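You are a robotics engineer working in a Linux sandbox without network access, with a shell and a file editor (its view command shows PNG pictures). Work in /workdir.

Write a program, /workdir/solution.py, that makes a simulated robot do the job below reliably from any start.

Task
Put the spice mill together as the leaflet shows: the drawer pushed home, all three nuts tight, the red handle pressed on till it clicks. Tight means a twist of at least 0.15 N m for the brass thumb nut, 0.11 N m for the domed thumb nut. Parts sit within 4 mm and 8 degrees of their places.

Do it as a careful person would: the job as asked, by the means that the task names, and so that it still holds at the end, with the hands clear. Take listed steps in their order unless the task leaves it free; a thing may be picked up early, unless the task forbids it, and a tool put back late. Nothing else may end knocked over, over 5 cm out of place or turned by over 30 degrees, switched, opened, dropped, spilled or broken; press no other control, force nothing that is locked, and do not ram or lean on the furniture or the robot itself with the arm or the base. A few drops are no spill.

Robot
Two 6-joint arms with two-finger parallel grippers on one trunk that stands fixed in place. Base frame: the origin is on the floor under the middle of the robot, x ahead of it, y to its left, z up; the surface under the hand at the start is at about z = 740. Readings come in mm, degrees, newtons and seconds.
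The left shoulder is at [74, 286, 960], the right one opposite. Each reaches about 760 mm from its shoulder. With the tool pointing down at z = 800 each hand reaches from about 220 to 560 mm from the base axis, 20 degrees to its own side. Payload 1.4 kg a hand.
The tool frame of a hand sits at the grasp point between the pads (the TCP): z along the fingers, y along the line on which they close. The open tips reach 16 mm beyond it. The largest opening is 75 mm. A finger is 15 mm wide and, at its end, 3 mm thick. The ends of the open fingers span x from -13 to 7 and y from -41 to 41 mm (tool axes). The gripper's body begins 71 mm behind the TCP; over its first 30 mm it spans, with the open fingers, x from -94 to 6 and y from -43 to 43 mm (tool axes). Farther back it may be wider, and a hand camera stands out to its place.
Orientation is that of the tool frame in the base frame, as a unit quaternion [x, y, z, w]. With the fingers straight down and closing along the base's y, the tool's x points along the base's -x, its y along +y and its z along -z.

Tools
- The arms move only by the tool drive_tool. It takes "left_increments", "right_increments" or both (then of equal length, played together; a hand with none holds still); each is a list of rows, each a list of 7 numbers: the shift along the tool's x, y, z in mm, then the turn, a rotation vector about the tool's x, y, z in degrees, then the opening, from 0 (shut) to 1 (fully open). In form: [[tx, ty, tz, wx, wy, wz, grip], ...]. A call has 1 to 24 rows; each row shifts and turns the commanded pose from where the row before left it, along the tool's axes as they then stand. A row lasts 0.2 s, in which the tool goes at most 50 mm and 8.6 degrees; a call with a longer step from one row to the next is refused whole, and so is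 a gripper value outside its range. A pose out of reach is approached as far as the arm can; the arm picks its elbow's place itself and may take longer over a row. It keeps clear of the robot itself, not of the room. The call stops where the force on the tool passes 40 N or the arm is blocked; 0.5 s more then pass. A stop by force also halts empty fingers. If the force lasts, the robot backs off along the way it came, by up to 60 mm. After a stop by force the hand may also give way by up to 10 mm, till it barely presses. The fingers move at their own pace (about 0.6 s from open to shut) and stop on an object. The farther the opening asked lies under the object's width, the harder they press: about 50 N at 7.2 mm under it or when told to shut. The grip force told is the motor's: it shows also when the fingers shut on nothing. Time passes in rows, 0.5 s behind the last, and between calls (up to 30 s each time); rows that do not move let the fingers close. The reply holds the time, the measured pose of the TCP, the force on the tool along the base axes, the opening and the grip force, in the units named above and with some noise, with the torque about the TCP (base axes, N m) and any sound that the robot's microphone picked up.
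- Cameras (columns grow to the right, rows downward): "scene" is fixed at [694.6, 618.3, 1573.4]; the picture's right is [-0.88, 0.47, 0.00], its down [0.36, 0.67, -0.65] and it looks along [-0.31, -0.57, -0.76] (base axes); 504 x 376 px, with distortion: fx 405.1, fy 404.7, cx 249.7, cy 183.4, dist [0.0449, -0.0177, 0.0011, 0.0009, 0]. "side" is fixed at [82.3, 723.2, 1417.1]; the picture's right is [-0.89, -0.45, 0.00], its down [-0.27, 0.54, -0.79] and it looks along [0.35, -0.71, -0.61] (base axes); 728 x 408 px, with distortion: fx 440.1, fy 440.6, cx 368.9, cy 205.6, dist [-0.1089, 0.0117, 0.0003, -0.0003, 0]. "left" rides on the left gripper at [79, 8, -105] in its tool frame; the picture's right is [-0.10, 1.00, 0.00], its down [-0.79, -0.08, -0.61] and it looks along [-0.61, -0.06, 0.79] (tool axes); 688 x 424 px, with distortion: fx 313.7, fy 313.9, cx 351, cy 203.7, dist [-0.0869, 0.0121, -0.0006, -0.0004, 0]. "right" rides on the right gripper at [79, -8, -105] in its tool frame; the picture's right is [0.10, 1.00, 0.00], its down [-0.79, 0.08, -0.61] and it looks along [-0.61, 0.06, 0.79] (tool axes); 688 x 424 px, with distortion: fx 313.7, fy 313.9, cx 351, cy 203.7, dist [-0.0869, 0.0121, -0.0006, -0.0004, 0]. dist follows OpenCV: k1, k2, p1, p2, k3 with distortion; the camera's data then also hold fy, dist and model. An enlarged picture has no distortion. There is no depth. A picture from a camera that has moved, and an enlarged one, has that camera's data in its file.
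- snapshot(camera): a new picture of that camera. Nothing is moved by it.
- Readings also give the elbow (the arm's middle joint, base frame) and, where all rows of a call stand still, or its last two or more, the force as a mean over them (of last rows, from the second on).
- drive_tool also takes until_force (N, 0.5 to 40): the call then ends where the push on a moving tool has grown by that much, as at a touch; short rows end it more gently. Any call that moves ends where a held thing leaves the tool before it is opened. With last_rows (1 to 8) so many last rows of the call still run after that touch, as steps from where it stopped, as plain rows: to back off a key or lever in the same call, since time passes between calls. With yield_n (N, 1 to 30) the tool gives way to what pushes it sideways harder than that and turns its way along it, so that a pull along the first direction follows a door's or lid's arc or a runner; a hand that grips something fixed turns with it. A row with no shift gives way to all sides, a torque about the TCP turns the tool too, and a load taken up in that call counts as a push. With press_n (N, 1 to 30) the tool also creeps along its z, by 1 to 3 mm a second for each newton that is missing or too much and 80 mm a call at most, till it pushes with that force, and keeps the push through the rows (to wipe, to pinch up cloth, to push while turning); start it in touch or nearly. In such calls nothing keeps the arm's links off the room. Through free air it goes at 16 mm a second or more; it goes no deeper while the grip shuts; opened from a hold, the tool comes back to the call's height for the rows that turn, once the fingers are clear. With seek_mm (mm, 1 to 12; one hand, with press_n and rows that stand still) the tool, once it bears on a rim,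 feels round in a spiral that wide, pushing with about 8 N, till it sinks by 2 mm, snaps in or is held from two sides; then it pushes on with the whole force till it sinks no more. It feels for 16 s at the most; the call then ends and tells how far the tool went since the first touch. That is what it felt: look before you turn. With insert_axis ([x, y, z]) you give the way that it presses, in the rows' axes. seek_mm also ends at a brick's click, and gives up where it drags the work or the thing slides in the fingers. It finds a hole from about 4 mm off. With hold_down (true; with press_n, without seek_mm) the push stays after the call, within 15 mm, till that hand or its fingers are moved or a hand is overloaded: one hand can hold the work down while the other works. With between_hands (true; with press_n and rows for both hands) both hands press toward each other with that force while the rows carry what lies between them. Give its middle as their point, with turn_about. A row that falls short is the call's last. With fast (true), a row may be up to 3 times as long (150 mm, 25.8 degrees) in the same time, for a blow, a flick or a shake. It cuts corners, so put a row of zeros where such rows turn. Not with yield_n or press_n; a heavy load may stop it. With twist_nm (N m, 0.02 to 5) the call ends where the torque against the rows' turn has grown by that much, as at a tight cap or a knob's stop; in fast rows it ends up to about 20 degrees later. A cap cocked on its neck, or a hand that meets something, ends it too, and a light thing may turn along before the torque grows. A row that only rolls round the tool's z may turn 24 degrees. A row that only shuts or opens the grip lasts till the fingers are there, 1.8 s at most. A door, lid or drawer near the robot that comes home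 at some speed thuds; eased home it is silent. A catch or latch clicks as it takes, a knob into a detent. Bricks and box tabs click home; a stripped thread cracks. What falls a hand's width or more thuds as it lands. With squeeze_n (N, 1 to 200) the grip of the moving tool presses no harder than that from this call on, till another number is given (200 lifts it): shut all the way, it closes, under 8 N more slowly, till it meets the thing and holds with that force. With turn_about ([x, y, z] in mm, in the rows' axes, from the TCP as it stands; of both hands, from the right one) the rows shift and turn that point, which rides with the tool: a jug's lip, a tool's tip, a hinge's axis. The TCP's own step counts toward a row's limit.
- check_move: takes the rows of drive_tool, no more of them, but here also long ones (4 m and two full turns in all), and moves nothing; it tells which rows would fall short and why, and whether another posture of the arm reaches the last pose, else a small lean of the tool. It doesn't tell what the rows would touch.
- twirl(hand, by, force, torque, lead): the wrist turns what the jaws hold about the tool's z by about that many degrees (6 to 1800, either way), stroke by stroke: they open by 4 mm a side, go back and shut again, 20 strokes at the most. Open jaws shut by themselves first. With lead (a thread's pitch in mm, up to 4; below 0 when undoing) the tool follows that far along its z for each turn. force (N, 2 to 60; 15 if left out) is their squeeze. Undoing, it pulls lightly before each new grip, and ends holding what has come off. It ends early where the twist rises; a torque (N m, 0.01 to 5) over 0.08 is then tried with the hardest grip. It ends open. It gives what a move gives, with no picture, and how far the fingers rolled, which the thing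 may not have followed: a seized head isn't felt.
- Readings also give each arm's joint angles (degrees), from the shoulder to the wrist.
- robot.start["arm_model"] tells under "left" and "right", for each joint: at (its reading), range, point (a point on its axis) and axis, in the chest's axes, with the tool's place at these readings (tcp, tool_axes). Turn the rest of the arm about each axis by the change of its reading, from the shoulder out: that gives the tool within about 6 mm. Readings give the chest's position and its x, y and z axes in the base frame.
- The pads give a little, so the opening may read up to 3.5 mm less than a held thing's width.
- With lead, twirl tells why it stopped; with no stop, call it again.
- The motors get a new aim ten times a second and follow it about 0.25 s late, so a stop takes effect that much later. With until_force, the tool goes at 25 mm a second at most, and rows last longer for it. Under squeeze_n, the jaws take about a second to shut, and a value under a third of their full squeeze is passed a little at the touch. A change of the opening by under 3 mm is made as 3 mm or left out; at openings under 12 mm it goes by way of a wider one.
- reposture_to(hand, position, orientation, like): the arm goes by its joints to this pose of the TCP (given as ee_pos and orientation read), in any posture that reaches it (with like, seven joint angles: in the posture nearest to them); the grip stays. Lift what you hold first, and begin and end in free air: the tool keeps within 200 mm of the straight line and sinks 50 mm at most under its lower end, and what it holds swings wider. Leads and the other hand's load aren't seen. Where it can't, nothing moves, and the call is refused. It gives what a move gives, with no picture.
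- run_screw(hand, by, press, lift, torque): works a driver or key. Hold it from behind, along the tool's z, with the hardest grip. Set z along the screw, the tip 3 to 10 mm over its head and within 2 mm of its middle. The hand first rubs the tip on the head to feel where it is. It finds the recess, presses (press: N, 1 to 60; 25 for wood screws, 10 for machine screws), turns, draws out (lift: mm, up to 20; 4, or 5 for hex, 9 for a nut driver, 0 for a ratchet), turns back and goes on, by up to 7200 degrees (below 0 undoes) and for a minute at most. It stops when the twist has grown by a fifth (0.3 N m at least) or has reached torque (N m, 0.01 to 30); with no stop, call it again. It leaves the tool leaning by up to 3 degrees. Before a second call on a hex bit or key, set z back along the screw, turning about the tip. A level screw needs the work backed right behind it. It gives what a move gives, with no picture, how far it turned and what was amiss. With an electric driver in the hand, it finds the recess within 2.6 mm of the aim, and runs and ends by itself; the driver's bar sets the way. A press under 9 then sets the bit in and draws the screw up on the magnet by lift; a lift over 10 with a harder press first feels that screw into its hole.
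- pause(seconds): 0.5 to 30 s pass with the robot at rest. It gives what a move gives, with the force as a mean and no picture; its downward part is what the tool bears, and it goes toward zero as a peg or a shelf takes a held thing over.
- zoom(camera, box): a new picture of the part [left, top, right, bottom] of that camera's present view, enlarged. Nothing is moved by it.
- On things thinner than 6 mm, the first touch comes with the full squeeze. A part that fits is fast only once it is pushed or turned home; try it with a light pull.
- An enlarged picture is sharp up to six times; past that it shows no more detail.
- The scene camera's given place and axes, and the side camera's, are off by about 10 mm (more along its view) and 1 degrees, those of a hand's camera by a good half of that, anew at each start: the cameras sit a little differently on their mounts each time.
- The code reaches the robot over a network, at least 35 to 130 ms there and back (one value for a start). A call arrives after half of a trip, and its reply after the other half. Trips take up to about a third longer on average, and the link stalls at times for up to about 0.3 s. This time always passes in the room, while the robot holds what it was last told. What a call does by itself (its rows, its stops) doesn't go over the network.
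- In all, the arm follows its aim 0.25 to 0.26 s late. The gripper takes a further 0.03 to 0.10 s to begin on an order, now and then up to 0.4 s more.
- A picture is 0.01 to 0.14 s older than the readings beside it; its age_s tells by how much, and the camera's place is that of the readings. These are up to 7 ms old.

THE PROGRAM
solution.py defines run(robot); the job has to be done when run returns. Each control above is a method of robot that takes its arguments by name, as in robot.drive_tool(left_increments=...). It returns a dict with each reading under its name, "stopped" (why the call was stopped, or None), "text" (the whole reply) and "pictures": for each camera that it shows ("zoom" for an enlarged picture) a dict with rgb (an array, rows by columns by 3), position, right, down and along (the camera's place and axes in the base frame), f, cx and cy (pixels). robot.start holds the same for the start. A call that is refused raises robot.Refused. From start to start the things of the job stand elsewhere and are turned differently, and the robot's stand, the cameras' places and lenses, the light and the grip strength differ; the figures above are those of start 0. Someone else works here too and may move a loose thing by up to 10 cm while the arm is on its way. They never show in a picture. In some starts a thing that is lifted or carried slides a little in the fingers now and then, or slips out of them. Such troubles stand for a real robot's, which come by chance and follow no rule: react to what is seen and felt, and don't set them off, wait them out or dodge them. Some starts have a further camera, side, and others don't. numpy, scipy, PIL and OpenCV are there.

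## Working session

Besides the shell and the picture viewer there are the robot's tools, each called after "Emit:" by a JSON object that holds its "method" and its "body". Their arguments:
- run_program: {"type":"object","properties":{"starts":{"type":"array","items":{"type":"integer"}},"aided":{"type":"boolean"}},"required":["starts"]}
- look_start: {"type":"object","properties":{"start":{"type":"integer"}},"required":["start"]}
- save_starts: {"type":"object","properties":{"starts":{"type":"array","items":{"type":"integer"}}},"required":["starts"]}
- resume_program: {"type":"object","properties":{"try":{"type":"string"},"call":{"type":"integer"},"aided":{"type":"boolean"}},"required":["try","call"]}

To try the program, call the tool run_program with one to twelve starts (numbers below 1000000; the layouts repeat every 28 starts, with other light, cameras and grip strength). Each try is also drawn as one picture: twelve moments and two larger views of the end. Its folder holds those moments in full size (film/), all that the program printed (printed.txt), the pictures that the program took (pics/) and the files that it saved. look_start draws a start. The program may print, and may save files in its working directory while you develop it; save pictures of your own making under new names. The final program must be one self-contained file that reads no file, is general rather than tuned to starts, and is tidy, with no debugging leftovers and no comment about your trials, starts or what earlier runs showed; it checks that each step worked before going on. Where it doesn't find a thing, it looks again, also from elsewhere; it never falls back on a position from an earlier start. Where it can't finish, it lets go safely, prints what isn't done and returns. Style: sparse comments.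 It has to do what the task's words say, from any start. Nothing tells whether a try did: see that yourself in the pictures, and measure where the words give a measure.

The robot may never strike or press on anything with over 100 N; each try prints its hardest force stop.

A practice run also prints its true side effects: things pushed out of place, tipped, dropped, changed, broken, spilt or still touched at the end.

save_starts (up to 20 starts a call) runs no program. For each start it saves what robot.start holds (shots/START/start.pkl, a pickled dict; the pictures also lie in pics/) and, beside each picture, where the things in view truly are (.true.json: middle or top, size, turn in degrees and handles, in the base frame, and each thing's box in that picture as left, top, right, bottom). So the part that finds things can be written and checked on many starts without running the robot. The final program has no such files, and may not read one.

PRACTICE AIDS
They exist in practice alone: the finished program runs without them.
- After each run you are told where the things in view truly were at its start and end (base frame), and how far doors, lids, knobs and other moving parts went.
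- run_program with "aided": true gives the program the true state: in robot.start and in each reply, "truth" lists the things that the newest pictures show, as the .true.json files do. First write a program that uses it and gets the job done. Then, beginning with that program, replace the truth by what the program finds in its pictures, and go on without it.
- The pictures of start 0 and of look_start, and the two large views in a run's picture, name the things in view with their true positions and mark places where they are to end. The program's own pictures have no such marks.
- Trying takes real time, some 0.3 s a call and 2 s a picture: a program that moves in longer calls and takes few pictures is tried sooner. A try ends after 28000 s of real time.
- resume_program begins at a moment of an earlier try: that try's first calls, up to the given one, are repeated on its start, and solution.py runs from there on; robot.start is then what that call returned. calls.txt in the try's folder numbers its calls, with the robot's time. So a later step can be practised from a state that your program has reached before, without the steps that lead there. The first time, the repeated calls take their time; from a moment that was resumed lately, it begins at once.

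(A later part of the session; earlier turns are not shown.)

```bash
cd /workdir; ls; wc -l src/*.py dev/*.py; cat src/a_core.py
```

```text
dev
mont.py
pics
runs
shots
solution.py
src
start0
tt.py
  334 src/a_core.py
   99 src/b_calib.py
   45 dev/ba.py
   40 dev/base.py
   23 dev/e1.py
   24 dev/e2.py
   27 dev/e3.py
   48 dev/e4.py
   44 dev/e5.py
   28 dev/fit1.py
   23 dev/fit2.py
   23 dev/kin.py
   34 dev/off.py
   26 dev/rec.py
   53 dev/sfm.py
   14 dev/t1.py
   10 dev/t2.py
   25 dev/t3.py
  920 total
"""Assembles the spice mill. Lengths are in mm, angles in degrees, poses are 4x4 matrices."""
import itertools

import cv2
import numpy as np

TABLE = 740.0
UP = np.array([0.0, 0.0, 1.0])


class Trouble(Exception):
    """A step did not work out."""


# ---------------------------------------------------------------- geometry

def rot(v):
    return cv2.Rodrigues(np.radians(np.asarray(v, float)))[0]


def rotvec(R):
    return np.degrees(cv2.Rodrigues(np.ascontiguousarray(R[:3, :3]))[0].ravel())


def frame(p=(0, 0, 0), R=None):
    T = np.eye(4)
    T[:3, 3] = p
    if R is not None:
        T[:3, :3] = R
    return T


def shift(x=0.0, y=0.0, z=0.0):
    return frame((x, y, z))


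def turn(x=0.0, y=0.0, z=0.0):
    return frame(R=rot((x, y, z)))


def twist(x):
    return frame(x[:3], rot(x[3:]))


def inv(T):
    return frame(-T[:3, :3].T @ T[:3, 3], T[:3, :3].T)


def apply(T, P):
    return np.asarray(P, float) @ T[:3, :3].T + T[:3, 3]


def moved(T, d):
    return frame(T[:3, 3] + d, T[:3, :3])


def blend(A, B, t):
    return frame(A[:3, 3] + t * (B[:3, 3] - A[:3, 3]), A[:3, :3] @ rot(t * rotvec(A[:3, :3].T @ B[:3, :3])))


def norm(v):
    return float(np.linalg.norm(v))


def unit(v):
    return np.asarray(v, float) / np.maximum(np.linalg.norm(v, axis=-1, keepdims=True), 1e-9)


def wrap(a, period=360.0):
    return (a + period / 2) % period - period / 2


def heading(v):
    return float(np.degrees(np.arctan2(v[1], v[0])))


def direction(a):
    return np.array([np.cos(np.radians(a)), np.sin(np.radians(a)), 0.0])


def angle(u, v):
    return float(np.degrees(np.arccos(np.clip(unit(u) @ unit(v), -1, 1))))


def standing(p, yaw=0.0):
    return frame(p, rot((0, 0, yaw)))


def pointing(p, yaw, lean=0.0):
    """Tool pose with the fingers down, leaning towards yaw; the camera is on the other side."""
    return frame(p, rot((0, 0, yaw)) @ rot((0, 180 - lean, 0)))


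def quaternion_matrix(q):
    v, s = np.array(q[:3], float), norm(q[:3])
    return rot(unit(v) * np.degrees(2 * np.arctan2(s, q[3])))


class Kinematics:
    """Closed-form model of one arm. Angles: azimuth, shoulder, elbow, wrist pitch, wrist yaw, roll."""

    def __init__(self, model, chest):
        point, at = np.array(model['point']) + chest, model['at']
        self.sign = np.sign(model['axis'][0][2])
        self.base = np.array([*point[0, :2], point[1, 2]])
        self.out = norm(point[1, :2] - point[0, :2])
        self.upper, self.fore = norm(point[3] - point[1]), norm(point[4] - point[3])
        self.bend = at[1] + at[3] - angle(point[4] - point[3], UP)
        link = direction(self.sign * at[0]) * np.sin(np.radians(sum(at[1:5]))) + UP * np.cos(np.radians(sum(at[1:5])))
        self.link = (point[5] - point[4]) @ link
        self.tcp = np.array(model['tool_axes']) @ (np.array(model['tcp']) + chest - point[4] - self.link * link)
        self.tcp[1] = 0.0
        ends = np.array(model['range'])[[0, 1, 3, 4, 5, 6]] - np.array([0, 0, 0, 0, 90, 0])[:, None]
        self.limits = np.sort(ends * np.array([self.sign, 1, 1, 1, self.sign, self.sign])[:, None], axis=1)

    def plane(self, a):
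        """Elbow, wrist pitch axis and wrist centre as (outwards, up) from the base."""
        t = np.radians([a[1], a[1] + a[2] - self.bend, a[1] + a[2] + a[3]])
        steps = np.c_[np.sin(t), np.cos(t)] * np.array([[self.upper], [self.fore], [self.link]])
        return np.cumsum(steps, axis=0) + (self.out, 0)

    def forward(self, a):
        r, z = self.plane(a)[2]
        R = rot((0, 0, a[0])) @ rot((0, a[1] + a[2] + a[3], 0)) @ rot((a[4], 0, 0)) @ rot((0, 0, a[5]))
        return frame(self.base + r * direction(a[0]) + z * UP + R @ self.tcp, R)

    def inverse(self, T):
        w = T[:3, 3] - T[:3, :3] @ self.tcp - self.base
        azimuth = heading(w)
        R = rot((0, 0, -azimuth)) @ T[:3, :3]
        pitch = np.arctan2(R[0, 2], R[2, 2]) % (2 * np.pi)
        r, z = norm(w[:2]) - self.out - self.link * np.sin(pitch), w[2] - self.link * np.cos(pitch)
        c = (r * r + z * z - self.upper ** 2 - self.fore ** 2) / (2 * self.upper * self.fore)
        if abs(c) > 1:
            return None
        elbow = np.arccos(c)
        shoulder = np.arctan2(r, z) - np.arctan2(self.fore * np.sin(elbow), self.upper + self.fore * c)
        shoulder, elbow, pitch, yaw, roll = np.degrees(
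            [shoulder, elbow, pitch, -np.arcsin(np.clip(R[1, 2], -1, 1)), np.arctan2(R[1, 0], R[1, 1])])
        return np.array([azimuth, shoulder, elbow + self.bend, pitch - shoulder - elbow - self.bend, yaw, roll])

    def slack(self, a):
        """Degrees to the nearest joint limit or to a stretched elbow."""
        return min((a - self.limits[:, 0]).min(), (self.limits[:, 1] - a).min(), a[2] - self.bend - 18)

    def levers(self, a):
        """Horizontal levers by which the arm's weight bends its shoulder, elbow and wrist."""
        elbow, pitch, wrist = self.plane(a)[:, 0]
        hand = wrist + 45 * np.sin(np.radians(a[1] + a[2] + a[3]))
        return np.array([0, (elbow + pitch - 500) / 500, (hand - elbow - 250) / 250, (hand - pitch) / 100, 0, 0])


# ---------------------------------------------------------------- pictures

class View:
    """A picture and the pose of the camera that took it."""

    def __init__(self, picture):
        self.rgb = picture['rgb']
        self.size = np.array(self.rgb.shape[1::-1])
        self.f = np.array([picture['f'], picture.get('fy', picture['f'])])
        self.centre = np.array([picture['cx'], picture['cy']])
        self.dist = np.array(picture.get('dist', np.zeros(5)), float)
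        u, _, vt = np.linalg.svd(np.array([picture['right'], picture['down'], picture['along']]).T)
        self.pose = self.given = frame(picture['position'], u @ vt)
        self.tool, self.width = None, None
        self.log = cv2.GaussianBlur(np.log(self.rgb.astype(np.float32) + 25), (0, 0), 0.9)

    def project(self, P):
        d = apply(inv(self.pose), P)
        ahead = d[..., 2:] > 1
        p = d[..., :2] / np.where(ahead, d[..., 2:], 1)
        r2 = (p * p).sum(-1, keepdims=True)
        if self.dist.any():
            k1, k2, p1, p2 = self.dist[:4]
            p = p * (1 + k1 * r2 + k2 * r2 * r2 + 2 * (p @ (p2, p1))[..., None]) + r2 * (p2, p1)
        return np.where(ahead & (r2 < 2.5), p * self.f + self.centre, -1e4)

    def rays(self, uv):
        """Directions in the camera's own axes."""
        p = (np.asarray(uv, float).reshape(-1, 1, 2) - self.centre) / self.f
        p = cv2.undistortPointsIter(p, np.eye(3), self.dist, None, None, (3, 30, 1e-7))[:, 0]
        return np.c_[p, np.ones(len(p))]

    def inside(self, uv, margin=0):
        return ((uv >= margin) & (uv <= self.size - 1 - margin)).all(-1)

    def sample(self, image, uv):
        return cv2.remap(image, uv.astype(np.float32), None, cv2.INTER_LINEAR, borderMode=cv2.BORDER_REPLICATE)


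# ---------------------------------------------------------------- one hand

class Hand:
    """One arm with its gripper and camera. Poses going in and out are true ones, not readings."""

    def __init__(self, robot, name):
        self.robot, self.name, self.reply = robot, name, robot.start
        self.kin = Kinematics(robot.start['arm_model'][name], np.array(robot.start['chest position']))
        self.offsets = np.zeros(6)
        self.sag = np.zeros(6)
        self.mount = np.eye(4)
        self.tip = np.eye(4)
        self.lens = View(robot.start['pictures'][name])
        self.nominal = inv(self.reading) @ self.lens.given
        self.aim = self.reading
        self.grip = 1.0
        self.load = None

    @property
    def reading(self):
        return frame(self.reply[self.name + '_ee_pos'], quaternion_matrix(self.reply[self.name + '_orientation']))

    @property
    def pose(self):
        return self.flange(self.reading) @ self.tip

    @property
    def width(self):
        return self.reply[self.name + '_grip_width']

    @property
    def force(self):
        return np.array(self.reply[self.name + '_contact_force'])

    @property
    def camera(self):
        """The camera's pose in the tool frame."""
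        return inv(self.tip) @ self.nominal @ self.mount

    def flange(self, reading, play=0.0):
        a = self.kin.inverse(reading)
        if a is None:
            return reading
        return self.kin.forward(a + self.offsets + self.sag * self.kin.levers(a) + (0, 0, 0, 0, play, 0))

    def angles(self, T):
        """The joint readings at which the tool is truly at T, or None."""
        a = self.kin.inverse(T @ inv(self.tip))
        return None if a is None else a - self.offsets - self.sag * self.kin.levers(a - self.offsets)

    def pose_at(self, a):
        return self.kin.forward(a + self.offsets + self.sag * self.kin.levers(a)) @ self.tip

    def slack(self, T):
        a = self.angles(T)
        return -99.0 if a is None else self.kin.slack(a)

    def command(self, T):
        a = self.angles(T)
        if a is None:
            raise Trouble('a pose is out of the %s arm\'s reach' % self.name)
        return self.kin.forward(a)

    def call(self, control, **arguments):
        self.reply = getattr(self.robot, control)(**arguments)
        return self.reply

    def drive(self, aims, **options):
        """Plays one row for each aim (given as a reading) and returns why it stopped, if it did."""
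        rows = []
        for aim in aims:
            step = inv(self.aim) @ aim
            count = int(max(norm(step[:3, 3]) / 48, norm(rotvec(step)) / 8.3)) + 1
            for k in range(count, 0, -1):
                goal = blend(self.aim, aim, 1 / k)
                step, self.aim = inv(self.aim) @ goal, goal
                rows.append([*map(float, step[:3, 3]), *map(float, rotvec(step)), float(self.grip)])
        for k in range(0, len(rows), 24):
            reply = self.call('drive_tool', **{self.name + '_increments': rows[k:k + 24]}, **options)
            if reply['stopped']:
                break
        if reply['stopped'] or 'press_n' in options or norm(self.aim[:3, 3] - self.reading[:3, 3]) > 12:
            self.aim = self.reading
        return reply['stopped']

    def line(self, T, step=25.0, **options):
        """Moves straight to T and eases into it."""
        start, goal = self.aim, self.command(T)
        count = int(max(norm(goal[:3, 3] - start[:3, 3]) / step, norm(rotvec(inv(start) @ goal)) / 7)) + 1
        shares = [*np.linspace(0, 1, count + 1)[1:-1], 1 - 0.3 / count, 1.0]
        return self.drive([blend(start, goal, t) for t in shares], **options)

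    def settle(self, T, tolerance=0.7, tries=3, swing=4.0):
        """Comes to rest at T. A dying sway shakes the joints out of their friction."""
        goal = self.command(T)
        outwards = unit((goal[:3, 3] - self.kin.base) * (1, 1, 0))
        sway = outwards * 1.1 + np.cross(UP, outwards) * 0.8 + UP * 0.3
        for _ in range(tries):
            if norm(goal[:3, 3] - self.reading[:3, 3]) < tolerance and norm(rotvec(inv(goal) @ self.reading)) < 1:
                break
            self.drive([moved(goal, sway * swing * k) for k in (1, -0.82, 0.67, -0.55, 0.42, -0.32, 0.25, -0.15, 0.07, 0)])
            self.aim = blend(goal, self.reading, 0.7)

    def fingers(self, width, **options):
        self.grip = float(np.clip(width / 75, 0, 1))
        self.drive([self.aim] * 2, **options)
        return self.width

    def look(self, points=None, pad=6.0):
        """Takes a picture, enlarged round the given points if there are any."""
        if points is None:
            picture = self.robot.snapshot(camera=self.name)['pictures'][self.name]
        else:
            self.lens.pose = self.pose @ self.camera
            uv = self.lens.project(points)
            reach = pad * self.lens.f[0] / norm(np.mean(points, axis=0) - self.lens.pose[:3, 3])
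            low, high = np.clip([uv.min(0) - reach, uv.max(0) + reach], 0, self.lens.size)
            half = self.lens.size / 2 * np.clip(((high - low) / self.lens.size).max(), 1 / 6, 0.98)
            middle = np.clip((low + high) / 2, half, self.lens.size - half)
            box = [int(round(v)) for v in (*(middle - half), *(middle + half))]
            picture = self.robot.zoom(camera=self.name, box=box)['pictures']['zoom']
        view = View(picture)
        view.hand, view.width, view.reading = self, self.width, view.given @ inv(self.nominal)
        return self.locate(view)

    def locate(self, view, play=0.0):
        view.tool = self.flange(view.reading, play) @ self.tip
        view.pose = view.tool @ self.camera
        return view

    def swing(self, path):
        """Moves through a list of joint angles."""
        aims, a = [], self.kin.inverse(self.aim)
        a = path[0] if a is None else a
        for b in path:
            A, B = self.kin.forward(a), self.kin.forward(b)
            count = int(max(norm(B[:3, 3] - A[:3, 3]) / 38, np.abs(b - a).max() / 8, norm(rotvec(inv(A) @ B)) / 7.5)) + 1
            shares = list(np.linspace(0, 1, count + 1)[1:])
            if b is path[-1]:
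                shares.insert(-1, 1 - 0.3 / count)
            aims += [self.kin.forward(a + (b - a) * t) for t in shares]
            a = b
        return self.drive(aims)
```

```bash
cd /workdir; cat src/b_calib.py; cat dev/rec.py dev/e5.py dev/off.py dev/t3.py; cat mont.py tt.py
```

```text
# ---------------------------------------------------------------- self-calibration

def table_features(view):
    """Features of the picture as it would look from straight above: table places, rays and descriptors."""
    scale, reach = 0.9, 400
    ticks = np.arange(-reach, reach, scale)
    corner = view.pose[:2, 3] + 120 * unit(view.pose[:2, 2]) - reach
    x, y = np.meshgrid(ticks + reach + corner[0], ticks + reach + corner[1])
    uv = view.project(np.dstack([x, y, np.full_like(x, TABLE)]))
    clear = view.sample(clear_of_gripper(view, 16), uv) * view.inside(uv)
    clear = cv2.erode(clear, np.ones((11, 11))) * (np.hypot(x - view.pose[0, 3], y - view.pose[1, 3]) < 460)
    grey = view.sample(np.log(cv2.cvtColor(view.rgb, cv2.COLOR_RGB2GRAY).astype(np.float32) + 10), uv)
    grey = cv2.GaussianBlur(grey, (0, 0), 1) - cv2.GaussianBlur(grey, (0, 0), 9)
    grey = (128 + 100 * np.tanh(grey / 0.06)).astype(np.uint8)
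    sift = cv2.SIFT_create(2500, contrastThreshold=0.02)
    points = [cv2.KeyPoint(*at, size, 0, 0, octave) for at, (size, octave) in
              {k.pt: (k.size, k.octave) for k in sift.detect(grey, clear)}.items()]
    points, descriptors = sift.compute(grey, points)
    xy = np.array([k.pt for k in points]) * scale + corner
    return xy, view.rays(view.project(np.c_[xy, np.full(len(xy), TABLE)])), descriptors


def match_views(views):
    """Pairs of rays that meet on the table: (first view, second view, first ray, second ray)."""
    features = [table_features(v) for v in views]
    random, found = np.random.default_rng(0), []
    for i, j in itertools.combinations(range(len(views)), 2):
        (xa, ra, da), (xb, rb, db) = features[i], features[j]
        near = np.hypot(*(xa.T[:, :, None] - xb.T[:, None]).astype(np.float32)) < (50 if views[i].hand is views[j].hand else 80)
        unlike = np.where(near, (da * da).sum(1)[:, None] + (db * db).sum(1) - 2 * da @ db.T, np.inf)
        best = np.argpartition(unlike, 1, axis=1)[:, :2]
        first, second = np.take_along_axis(unlike, best, 1).T
        a = np.flatnonzero((first < 0.56 * second) & np.isfinite(second))
        if len(a) < 15:
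            continue
        agree = cv2.findHomography(xa[a], xb[best[a, 0]], cv2.RANSAC, 2.5)[1]
        if agree is not None and agree.sum() >= 15:
            a = random.permutation(a[agree.ravel() > 0])[:50]
            found.append((np.full(len(a), i), np.full(len(a), j), ra[a], rb[best[a, 0]]))
    if len(found) < len(views):
        raise Trouble('the table shows too little to calibrate the arms on')
    return [np.concatenate(column) for column in zip(*found)]


def transfer_error(A, B, a, b, height):
    """How far each ray of A, followed to the table, misses its ray in B (pixels), and the other way round."""
    def miss(A, B, a, b):
        ray = np.einsum('nij,nj->ni', A[:, :3, :3], a)
        spot = A[:, :3, 3] + ray * (height - A[:, 2, 3:]) / ray[:, 2:]
        seen = np.einsum('nji,nj->ni', B[:, :3, :3], spot - B[:, :3, 3])
        return (seen[:, :2] / seen[:, 2:] - b[:, :2]) * 314
    return np.c_[miss(A, B, a, b), miss(B, A, b, a)]


def calibrate(hands, views):
    """Finds the joints' offsets and the cameras' mounts that make all views of the table agree."""
    first, second, a, b = match_views(views)
    count, own = len(views), 17
    spread = np.r_[np.tile([3, 1, 1, 1.5, 3, 0.01, 8, 8, 8, 1.5, 1.5, 3, 0.2, 0.2, 0.3, 1e-3, 1e-3], len(hands)),
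                   np.tile([0.45, 0.3, 0.3, 0.3, 0.06, 0.06, 0.06], count)]
    extra = own * len(hands)

    def camera(x, k):
        hand = views[k].hand
        mine, each = x[own * hands.index(hand):][:own], x[extra + 7 * k:][:7]
        hand.offsets, hand.mount = mine[:6], twist(mine[6:12])
        hand.sag = np.r_[0, mine[12:15] + (0.1, 0.1, 0.45), 0, 0]
        return hand.locate(views[k], each[0]).pose @ twist(each[1:])

    x = np.zeros(len(spread))
    nudges = [twist(1e-3 * e) for e in np.eye(6)]
    for scale in (40, 20, 10, 6, 4, 3, 2, 1.5, 1.5, 1.5):
        poses = np.array([camera(x, k) for k in range(count)])
        chain = np.zeros((count, 6, len(x)))
        for k in range(count):
            start = own * hands.index(views[k].hand)
            for n in (*range(start, start + own), *range(extra + 7 * k, extra + 7 * k + 7)):
                change = inv(poses[k]) @ camera(x + 1e-2 * (np.arange(len(x)) == n), k)
                chain[k, :, n] = np.r_[change[:3, 3], rotvec(change)] * 1e2
        A, B = poses[first], poses[second]
        error = transfer_error(A, B, a, b, TABLE)
        slopes = np.stack([transfer_error(A @ d, B, a, b, TABLE) for d in nudges] +
                          [transfer_error(A, B @ d, a, b, TABLE) for d in nudges], axis=2)
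        slopes = (slopes - error[..., None]) * 1e3
        weight = 0.1 / (1 + (error ** 2).sum(1) / scale ** 2) ** 2
        index = np.c_[first[:, None] * 6 + np.arange(6), second[:, None] * 6 + np.arange(6)]
        H, g = np.zeros((6 * count, 6 * count)), np.zeros(6 * count)
        np.add.at(H, (index[:, :, None], index[:, None]), np.einsum('nki,nkj,n->nij', slopes, slopes, weight))
        np.add.at(g, index, np.einsum('nki,nk,n->ni', slopes, error, weight))
        chain = chain.reshape(6 * count, -1)
        x = x - np.linalg.solve(chain.T @ H @ chain + np.diag(spread ** -2.0), chain.T @ g + x / spread ** 2)
    for k, view in enumerate(views):
        view.pose = camera(x, k)
    good = np.linalg.norm(error, axis=1) < 2.5
    note('calib', good.mean(), good.sum(), x[:own], x[own:extra], np.bincount(np.r_[first[good], second[good]]), x[extra:].reshape(-1, 7).std(0))
    if good.mean() < 0.4:
        raise Trouble('the views of the table do not agree')
# development only: records the robot's replies for offline replay
import pickle as _pk, time as _time, builtins as _bi
class Recorder:
    def __init__(s, robot):
        s._r=robot; s.Refused=robot.Refused; s.start=robot.start; s.calls=0; s.truth=robot.start.get('truth'); s.now=0
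        s._f=open('calls.pkl','wb'); s._put('start',{},robot.start)
    def _put(s,name,k,r):
        r=dict(r)
        r['pictures']={c:{a:b for a,b in p.items() if a!='rgb'} for c,p in r.get('pictures',{}).items()}
        _pk.dump((name,k,r),s._f); s._f.flush()
    def __getattr__(s,name):
        def f(**k):
            try: r=getattr(s._r,name)(**k)
            except s.Refused as e:
                s._put(name,k,{'refused':str(e)}); raise
            s.calls+=1; s._put(name,k,r); s.truth=r.get('truth',s.truth); s.now=r.get('time',s.now)
            return r
        return f
_LOG=[None,None]
def note(*a):
    if _LOG[0] is None: _LOG[0]=open('out.txt','w')
    r=_LOG[1]
    _bi.print('[%d %.0fs]'%(r.calls,r.now) if r is not None else '',*[np.round(x,2) if isinstance(x,(np.ndarray,float,np.floating)) else x for x in a],file=_LOG[0],flush=True)
np.set_printoptions(suppress=True,linewidth=170,precision=2)
def truth(robot,name):
    return [t for t in robot.start['truth'] if name in t['name']]
SURVEY=((250,-560,930,-25,0),(410,-540,925,-75,0),(430,-420,925,45,0),(250,-340,925,10,-8),(380,-300,945,0,15),
        (430,-230,925,-65,0),(330,-260,905,105,0),(420,-110,925,75,0),(250,-130,930,25,0),(330,-30,935,-20,0))
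def run(robot):
    robot=_LOG[1]=Recorder(robot)
    H={n:Hand(robot,n) for n in ('left','right')}
    park=lambda h:h.swing([h.angles(pointing((250,-h.kin.sign*430,1000),-h.kin.sign*20))])
    for n in ('right','left'):
        h=H[n];s=h.kin.sign;park(H['left' if n=='right' else 'right'])
        for k,(x,y,z,yaw,lean) in enumerate(SURVEY):
            y=y if s>0 else -y-(100 if y<-500 else 50 if y<-400 else 0)
            a=h.angles(pointing((x,y,z),s*yaw,lean))
            st=h.swing([a]);h.look();note('survey',n,k,st,h.kin.slack(a))
            if k==3:
                for w in (75,30,0,75):
                    h.fingers(w)
                    if w==75 and h.width<74: h.fingers(w)
                    h.look(apply(h.pose,[[0,-48,-25],[0,48,-25],[0,-40,16],[0,40,16]]));note('fingers',n,h.width)
                    if w==0: h.fingers(75);break
    T={t['name']:t for t in robot.truth}
    last='left'
    for name,rad in (('iron hopper',90),('washer',14),('ring burr',32),('burr spindle',65),('brass thumb nut',18),('wooden mill body',95),('red crank handle',20),('brass setting wheel',22),('iron crank',56),('mill drawer',80),('domed thumb nut',18),('white spacer',14)):
        ts=truth(robot,name)
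        if not ts: continue
        c=np.array(ts[0]['centre'])
        n='left' if c[1]>0 else 'right'
        h=H[n]
        if n!=last: park(H[last]);last=n
        az=heading(c-h.kin.base);done=0
        for dy,lean in ((0,0),(70,10),(-60,25),(20,35),(-20,20),(0,30),(35,20)):
            R=pointing(c,az+dy,lean)
            cam=R@h.camera
            ray=cam[:3,:3]@unit([0,-.3,1])
            for dist in (max(170,rad*3),200,230,260,290,320):
                P=moved(R,c-ray*max(dist,rad*2.8)-cam[:3,3])
                if min(P[2,3],(P@h.camera)[2,3]-10)>(900 if c[0]>430 or rad>60 else 830) and h.slack(P)>3: break
            else: continue
            def high(T):
                a=h.angles(T)
                while h.pose_at(a)[2,3]<935: a=a+[0,-2,0,1,0,0]
                return a
            st=h.swing([high(h.pose),high(P),h.angles(P)])
            h.look(c[None],rad+14);note('close',name,n,st)
            done+=1
            if done==3: break
import pickle,glob,sys,os,time
from PIL import Image
def source(*names):
    return '\n'.join(open(f).read() for f in sorted(glob.glob('/workdir/src/*.py')) if not names or os.path.basename(f)[0] in names)
def load_calls(path):
    f=open(path+'/calls.pkl','rb');C=[]
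    while True:
        try: C.append(pickle.load(f))
        except EOFError: break
    files=sorted((x for x in glob.glob(path+'/pics/*.png')),key=lambda x:int(os.path.basename(x).split('_')[0]))
    first=[x for x in files if os.path.basename(x).startswith('000_')];files=[x for x in files if x not in first]
    n=sum(len(r['pictures']) for _,_,r in C[1:]);files=files[len(files)-n:] if len(files)>n else files
    it=iter(files)
    for k,(name,args,r) in enumerate(C):
        for c,p in r['pictures'].items():
            p['file']=(path+f'/pics/000_{c}.png') if k==0 else next(it,None)
    return C
def with_rgb(r):
    import numpy as np
    r=dict(r);r['pictures']={c:dict(p,rgb=np.array(Image.open(p['file']).convert('RGB')) if os.path.exists(p['file']) else np.zeros((424,688,3),'uint8')) for c,p in r['pictures'].items()};return r
class Fake:
    class Refused(Exception): pass
        s.C=load_calls(path);s.start=with_rgb(s.C[0][2]);s.calls=0;s.now=0
    def __getattr__(s,name):
        def f(**k):
            s.calls+=1
            if s.calls>=len(s.C): raise SystemExit('end of record')
            n,a,r=s.C[s.calls]
            if n!=name: raise SystemExit(f'replay diverged at {s.calls}: {name} vs {n}')
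            if 'refused' in r: raise s.Refused(r['refused'])
            s.now=r.get('time',s.now)
            return with_rgb(r)
        return f
from off import *
exec(source('a','b'))
np.set_printoptions(suppress=True,linewidth=190,precision=2)
def note(*a): print(*a,sep='\n  ')
def clear_of_gripper(view,m):
    fm=np.ones((424,688),np.uint8)
    cv2.fillPoly(fm,[np.array([[100,424],[110,310],[250,150],[300,150],[290,310],[400,310],[400,150],[450,150],[570,310],[580,424]])],0);return fm
def load(path):
    F=Fake(path);H={n:Hand(F,n) for n in ('left','right')};out=[]
    tags=[l.split() for l in open(path+'/out.txt')]
    tag={int(t[0][1:]):t[2:] for t in tags}
    tr=F.start['truth']
    for k,(name,a,r) in enumerate(F.C):
        if name=='drive_tool':
            for h in H.values(): h.reply=r
        if name in('snapshot','zoom'):
            h=H[a['camera']];v=View(list(with_rgb(r)['pictures'].values())[0]);v.hand=h;v.width=h.width;v.reading=v.given@inv(h.nominal);h.locate(v)
            v.tag=' '.join(tag[k]);v.truth=r['truth'];out.append(v)
    return H,out
if __name__=='__main__':
  for p in sys.argv[1:]:
    H,V=load(p);t=time.time()
    S=[v for v in V if v.tag.startswith('survey')]
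    calibrate(list(H.values()),S);print(p,time.time()-t)
    pickle.dump(({n:(h.offsets,h.sag,h.mount) for n,h in H.items()},[v.pose for v in S]),open(p+'/cal.pkl','wb'))
import sys
from PIL import Image, ImageDraw
def mont(files,out,cols=2,scale=1.0,rot=False):
    ims=[Image.open(f).convert('RGB') for f in files]
    if rot: ims=[i.rotate(180) for i in ims]
    ims=[i.resize((int(i.width*scale),int(i.height*scale)),Image.LANCZOS) for i in ims]
    w=max(i.width for i in ims);h=max(i.height for i in ims)
    rows=(len(ims)+cols-1)//cols
    M=Image.new('RGB',(w*cols,h*rows))
    d=ImageDraw.Draw(M)
    for k,i in enumerate(ims):
        M.paste(i,((k%cols)*w,(k//cols)*h))
        d.text(((k%cols)*w+3,(k//cols)*h+3),'/'.join(files[k].split('/')[-3:]),fill=(255,255,0))
    M.save(out)
if __name__=='__main__':
    mont(sys.argv[4:],sys.argv[1],int(sys.argv[2]),float(sys.argv[3]))
import json,glob,sys,pickle
import numpy as np
D={}
for s in sorted(int(x.split('/')[1]) for x in glob.glob('shots/*')):
    seen={}
    for f in glob.glob(f'shots/{s}/pics/*.true.json'):
        for t in json.load(open(f))['things']:
            seen[(t['name'],tuple(t['centre']))]=t
    for (n,c),t in seen.items(): D.setdefault(n,[]).append((s,t))
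for n,l in D.items():
    print(n)
    for s,t in l: print('  ',s,[int(x) for x in t['centre']],[int(x) for x in t['size']],'yaw',int(t['yaw']),'tilt',t['tilt'],[int(x) for x in t['foot_top_z']], {k:v for k,v in t.items() if k not in('name','centre','size','yaw','tilt','foot_top_z','box')} or '')
```

View /workdir/start0/pics/000_scene.png

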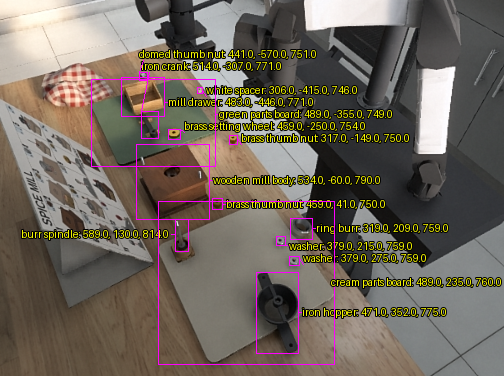

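```bash
cd /workdir; ls runs; ls runs/008_start0 runs/008_start0/pics | head -100; cat runs/008_start0/out.txt | cut -c1-80 | tail -42; ls pics; ls runs/004_start0/pics
```

```text
002_start0
003_start0
004_start0
005_start0
005_start12
005_start4
006_start12
007_start0
008_start0
008_start1
008_start10
008_start3
008_start4
008_start6
008_start7
008_start8
runs/008_start0:
cal.pkl
calls.pkl
calls.txt
film
film.png
out.txt
pics
printed.txt
solution.py

runs/008_start0/pics:
000_left.json
000_left.png
000_right.json
000_right.png
000_scene.json
000_scene.png
000_side.json
000_side.png
004_right.json
004_right.png
006_right.json
006_right.png
009_right.json
009_right.png
011_right.json
011_right.png
013_zoom.json
013_zoom.png
015_zoom.json
015_zoom.png
018_zoom.json
018_zoom.png
021_right.json
021_right.png
024_right.json
024_right.png
027_right.json
027_right.png
029_right.json
029_right.png
031_right.json
031_right.png
034_right.json
034_right.png
037_left.json
037_left.png
040_left.json
040_left.png
042_left.json
042_left.png
045_left.json
045_left.png
047_zoom.json
047_zoom.png
049_zoom.json
049_zoom.png
051_zoom.json
051_zoom.png
055_left.json
055_left.png
057_left.json
057_left.png
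060_left.json
060_left.png
062_left.json
062_left.png
064_left.json
064_left.png
067_left.json
067_left.png
069_zoom.json
069_zoom.png
072_zoom.json
072_zoom.png
075_zoom.json
075_zoom.png
077_zoom.json
077_zoom.png
080_zoom.json
080_zoom.png
084_zoom.json
084_zoom.png
086_zoom.json
086_zoom.png
089_zoom.json
089_zoom.png
093_zoom.json
093_zoom.png
095_zoom.json
095_zoom.png
098_zoom.json
098_zoom.png
100_zoom.json
100_zoom.png
104_zoom.json
104_zoom.png
106_zoom.json
106_zoom.png
[46 56s] survey left 4 None 34.45
[48 59s] survey left 5 None 18.63
[50 65s] survey left 6 None 29.88
[52 67s] survey left 7 None 11.78
[54 70s] survey left 8 None 23.64
[56 72s] survey left 9 None 14.98
[58 75s] close iron hopper left None
[60 79s] close iron hopper left None
[62 84s] close iron hopper left None
[64 88s] close washer left None
[66 92s] close washer left None
[69 98s] close washer left None
[71 102s] close ring burr left None
[73 106s] close ring burr left None
[76 113s] close ring burr left None
[78 118s] close burr spindle left None
[80 120s] close burr spindle left None
[82 122s] close burr spindle left None
[85 129s] close brass thumb nut right None
[87 133s] close brass thumb nut right None
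[90 140s] close brass thumb nut right None
[92 144s] close wooden mill body right None
[94 147s] close wooden mill body right None
[96 150s] close wooden mill body right None
[98 152s] close red crank handle right None
[100 156s] close red crank handle right None
[102 161s] close red crank handle right None
[104 164s] close brass setting wheel right None
[106 167s] close brass setting wheel right None
[108 173s] close brass setting wheel right None
[110 176s] close iron crank right None
[112 180s] close iron crank right None
[114 185s] close iron crank right None
[116 188s] close mill drawer right None
[118 192s] close mill drawer right None
[120 197s] close mill drawer right None
[122 202s] close domed thumb nut right None
[124 207s] close domed thumb nut right None
[126 210s] close domed thumb nut right None
[128 212s] close white spacer right None
[130 217s] close white spacer right None
[133 223s] close white spacer right None
000_left.json
000_left.png
000_right.json
000_right.png
000_scene.json
000_scene.png
000_side.json
000_side.png
006_left.json
006_left.png
007_zoom.json
007_zoom.png
012_left.json
012_left.png
013_zoom.json
013_zoom.png
018_left.json
018_left.png
019_zoom.json
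019_zoom.png
024_left.json
024_left.png
025_zoom.json
025_zoom.png
030_left.json
030_left.png
031_zoom.json
031_zoom.png
036_left.json
036_left.png
037_zoom.json
037_zoom.png
041_left.json
041_left.png
042_zoom.json
042_zoom.png
047_left.json
047_left.png
048_zoom.json
048_zoom.png
054_right.json
054_right.png
055_zoom.json
055_zoom.png
059_right.json
059_right.png
060_zoom.json
060_zoom.png
065_right.json
065_right.png
066_zoom.json
066_zoom.png
071_right.json
071_right.png
072_zoom.json
072_zoom.png
077_right.json
077_right.png
078_zoom.json
078_zoom.png
083_right.json
083_right.png
084_zoom.json
084_zoom.png
089_right.json
089_right.png
090_zoom.json
090_zoom.png
095_right.json
095_right.png
096_zoom.json
096_zoom.png
101_right.json
101_right.png
102_zoom.json
102_zoom.png
106_right.json
106_right.png
108_zoom.json
108_zoom.png
113_right.json
113_right.png
114_zoom.json
114_zoom.png
119_right.json
119_right.png
120_zoom.json
120_zoom.png
125_right.json
125_right.png
126_zoom.json
126_zoom.png
130_right.json
130_right.png
131_zoom.json
131_zoom.png
136_right.json
136_right.png
137_zoom.json
137_zoom.png
142_right.json
142_right.png
143_zoom.json
143_zoom.png
```

```bash
cd /workdir; f=(runs/008_start0/pics/*_zoom.png); echo ${#f[@]}; python3 mont.py /tmp/a.png 3 0.75 ${f[@]:6:18}; python3 mont.py /tmp/b.png 3 0.75 ${f[@]:24:18}
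```

```text
42
```

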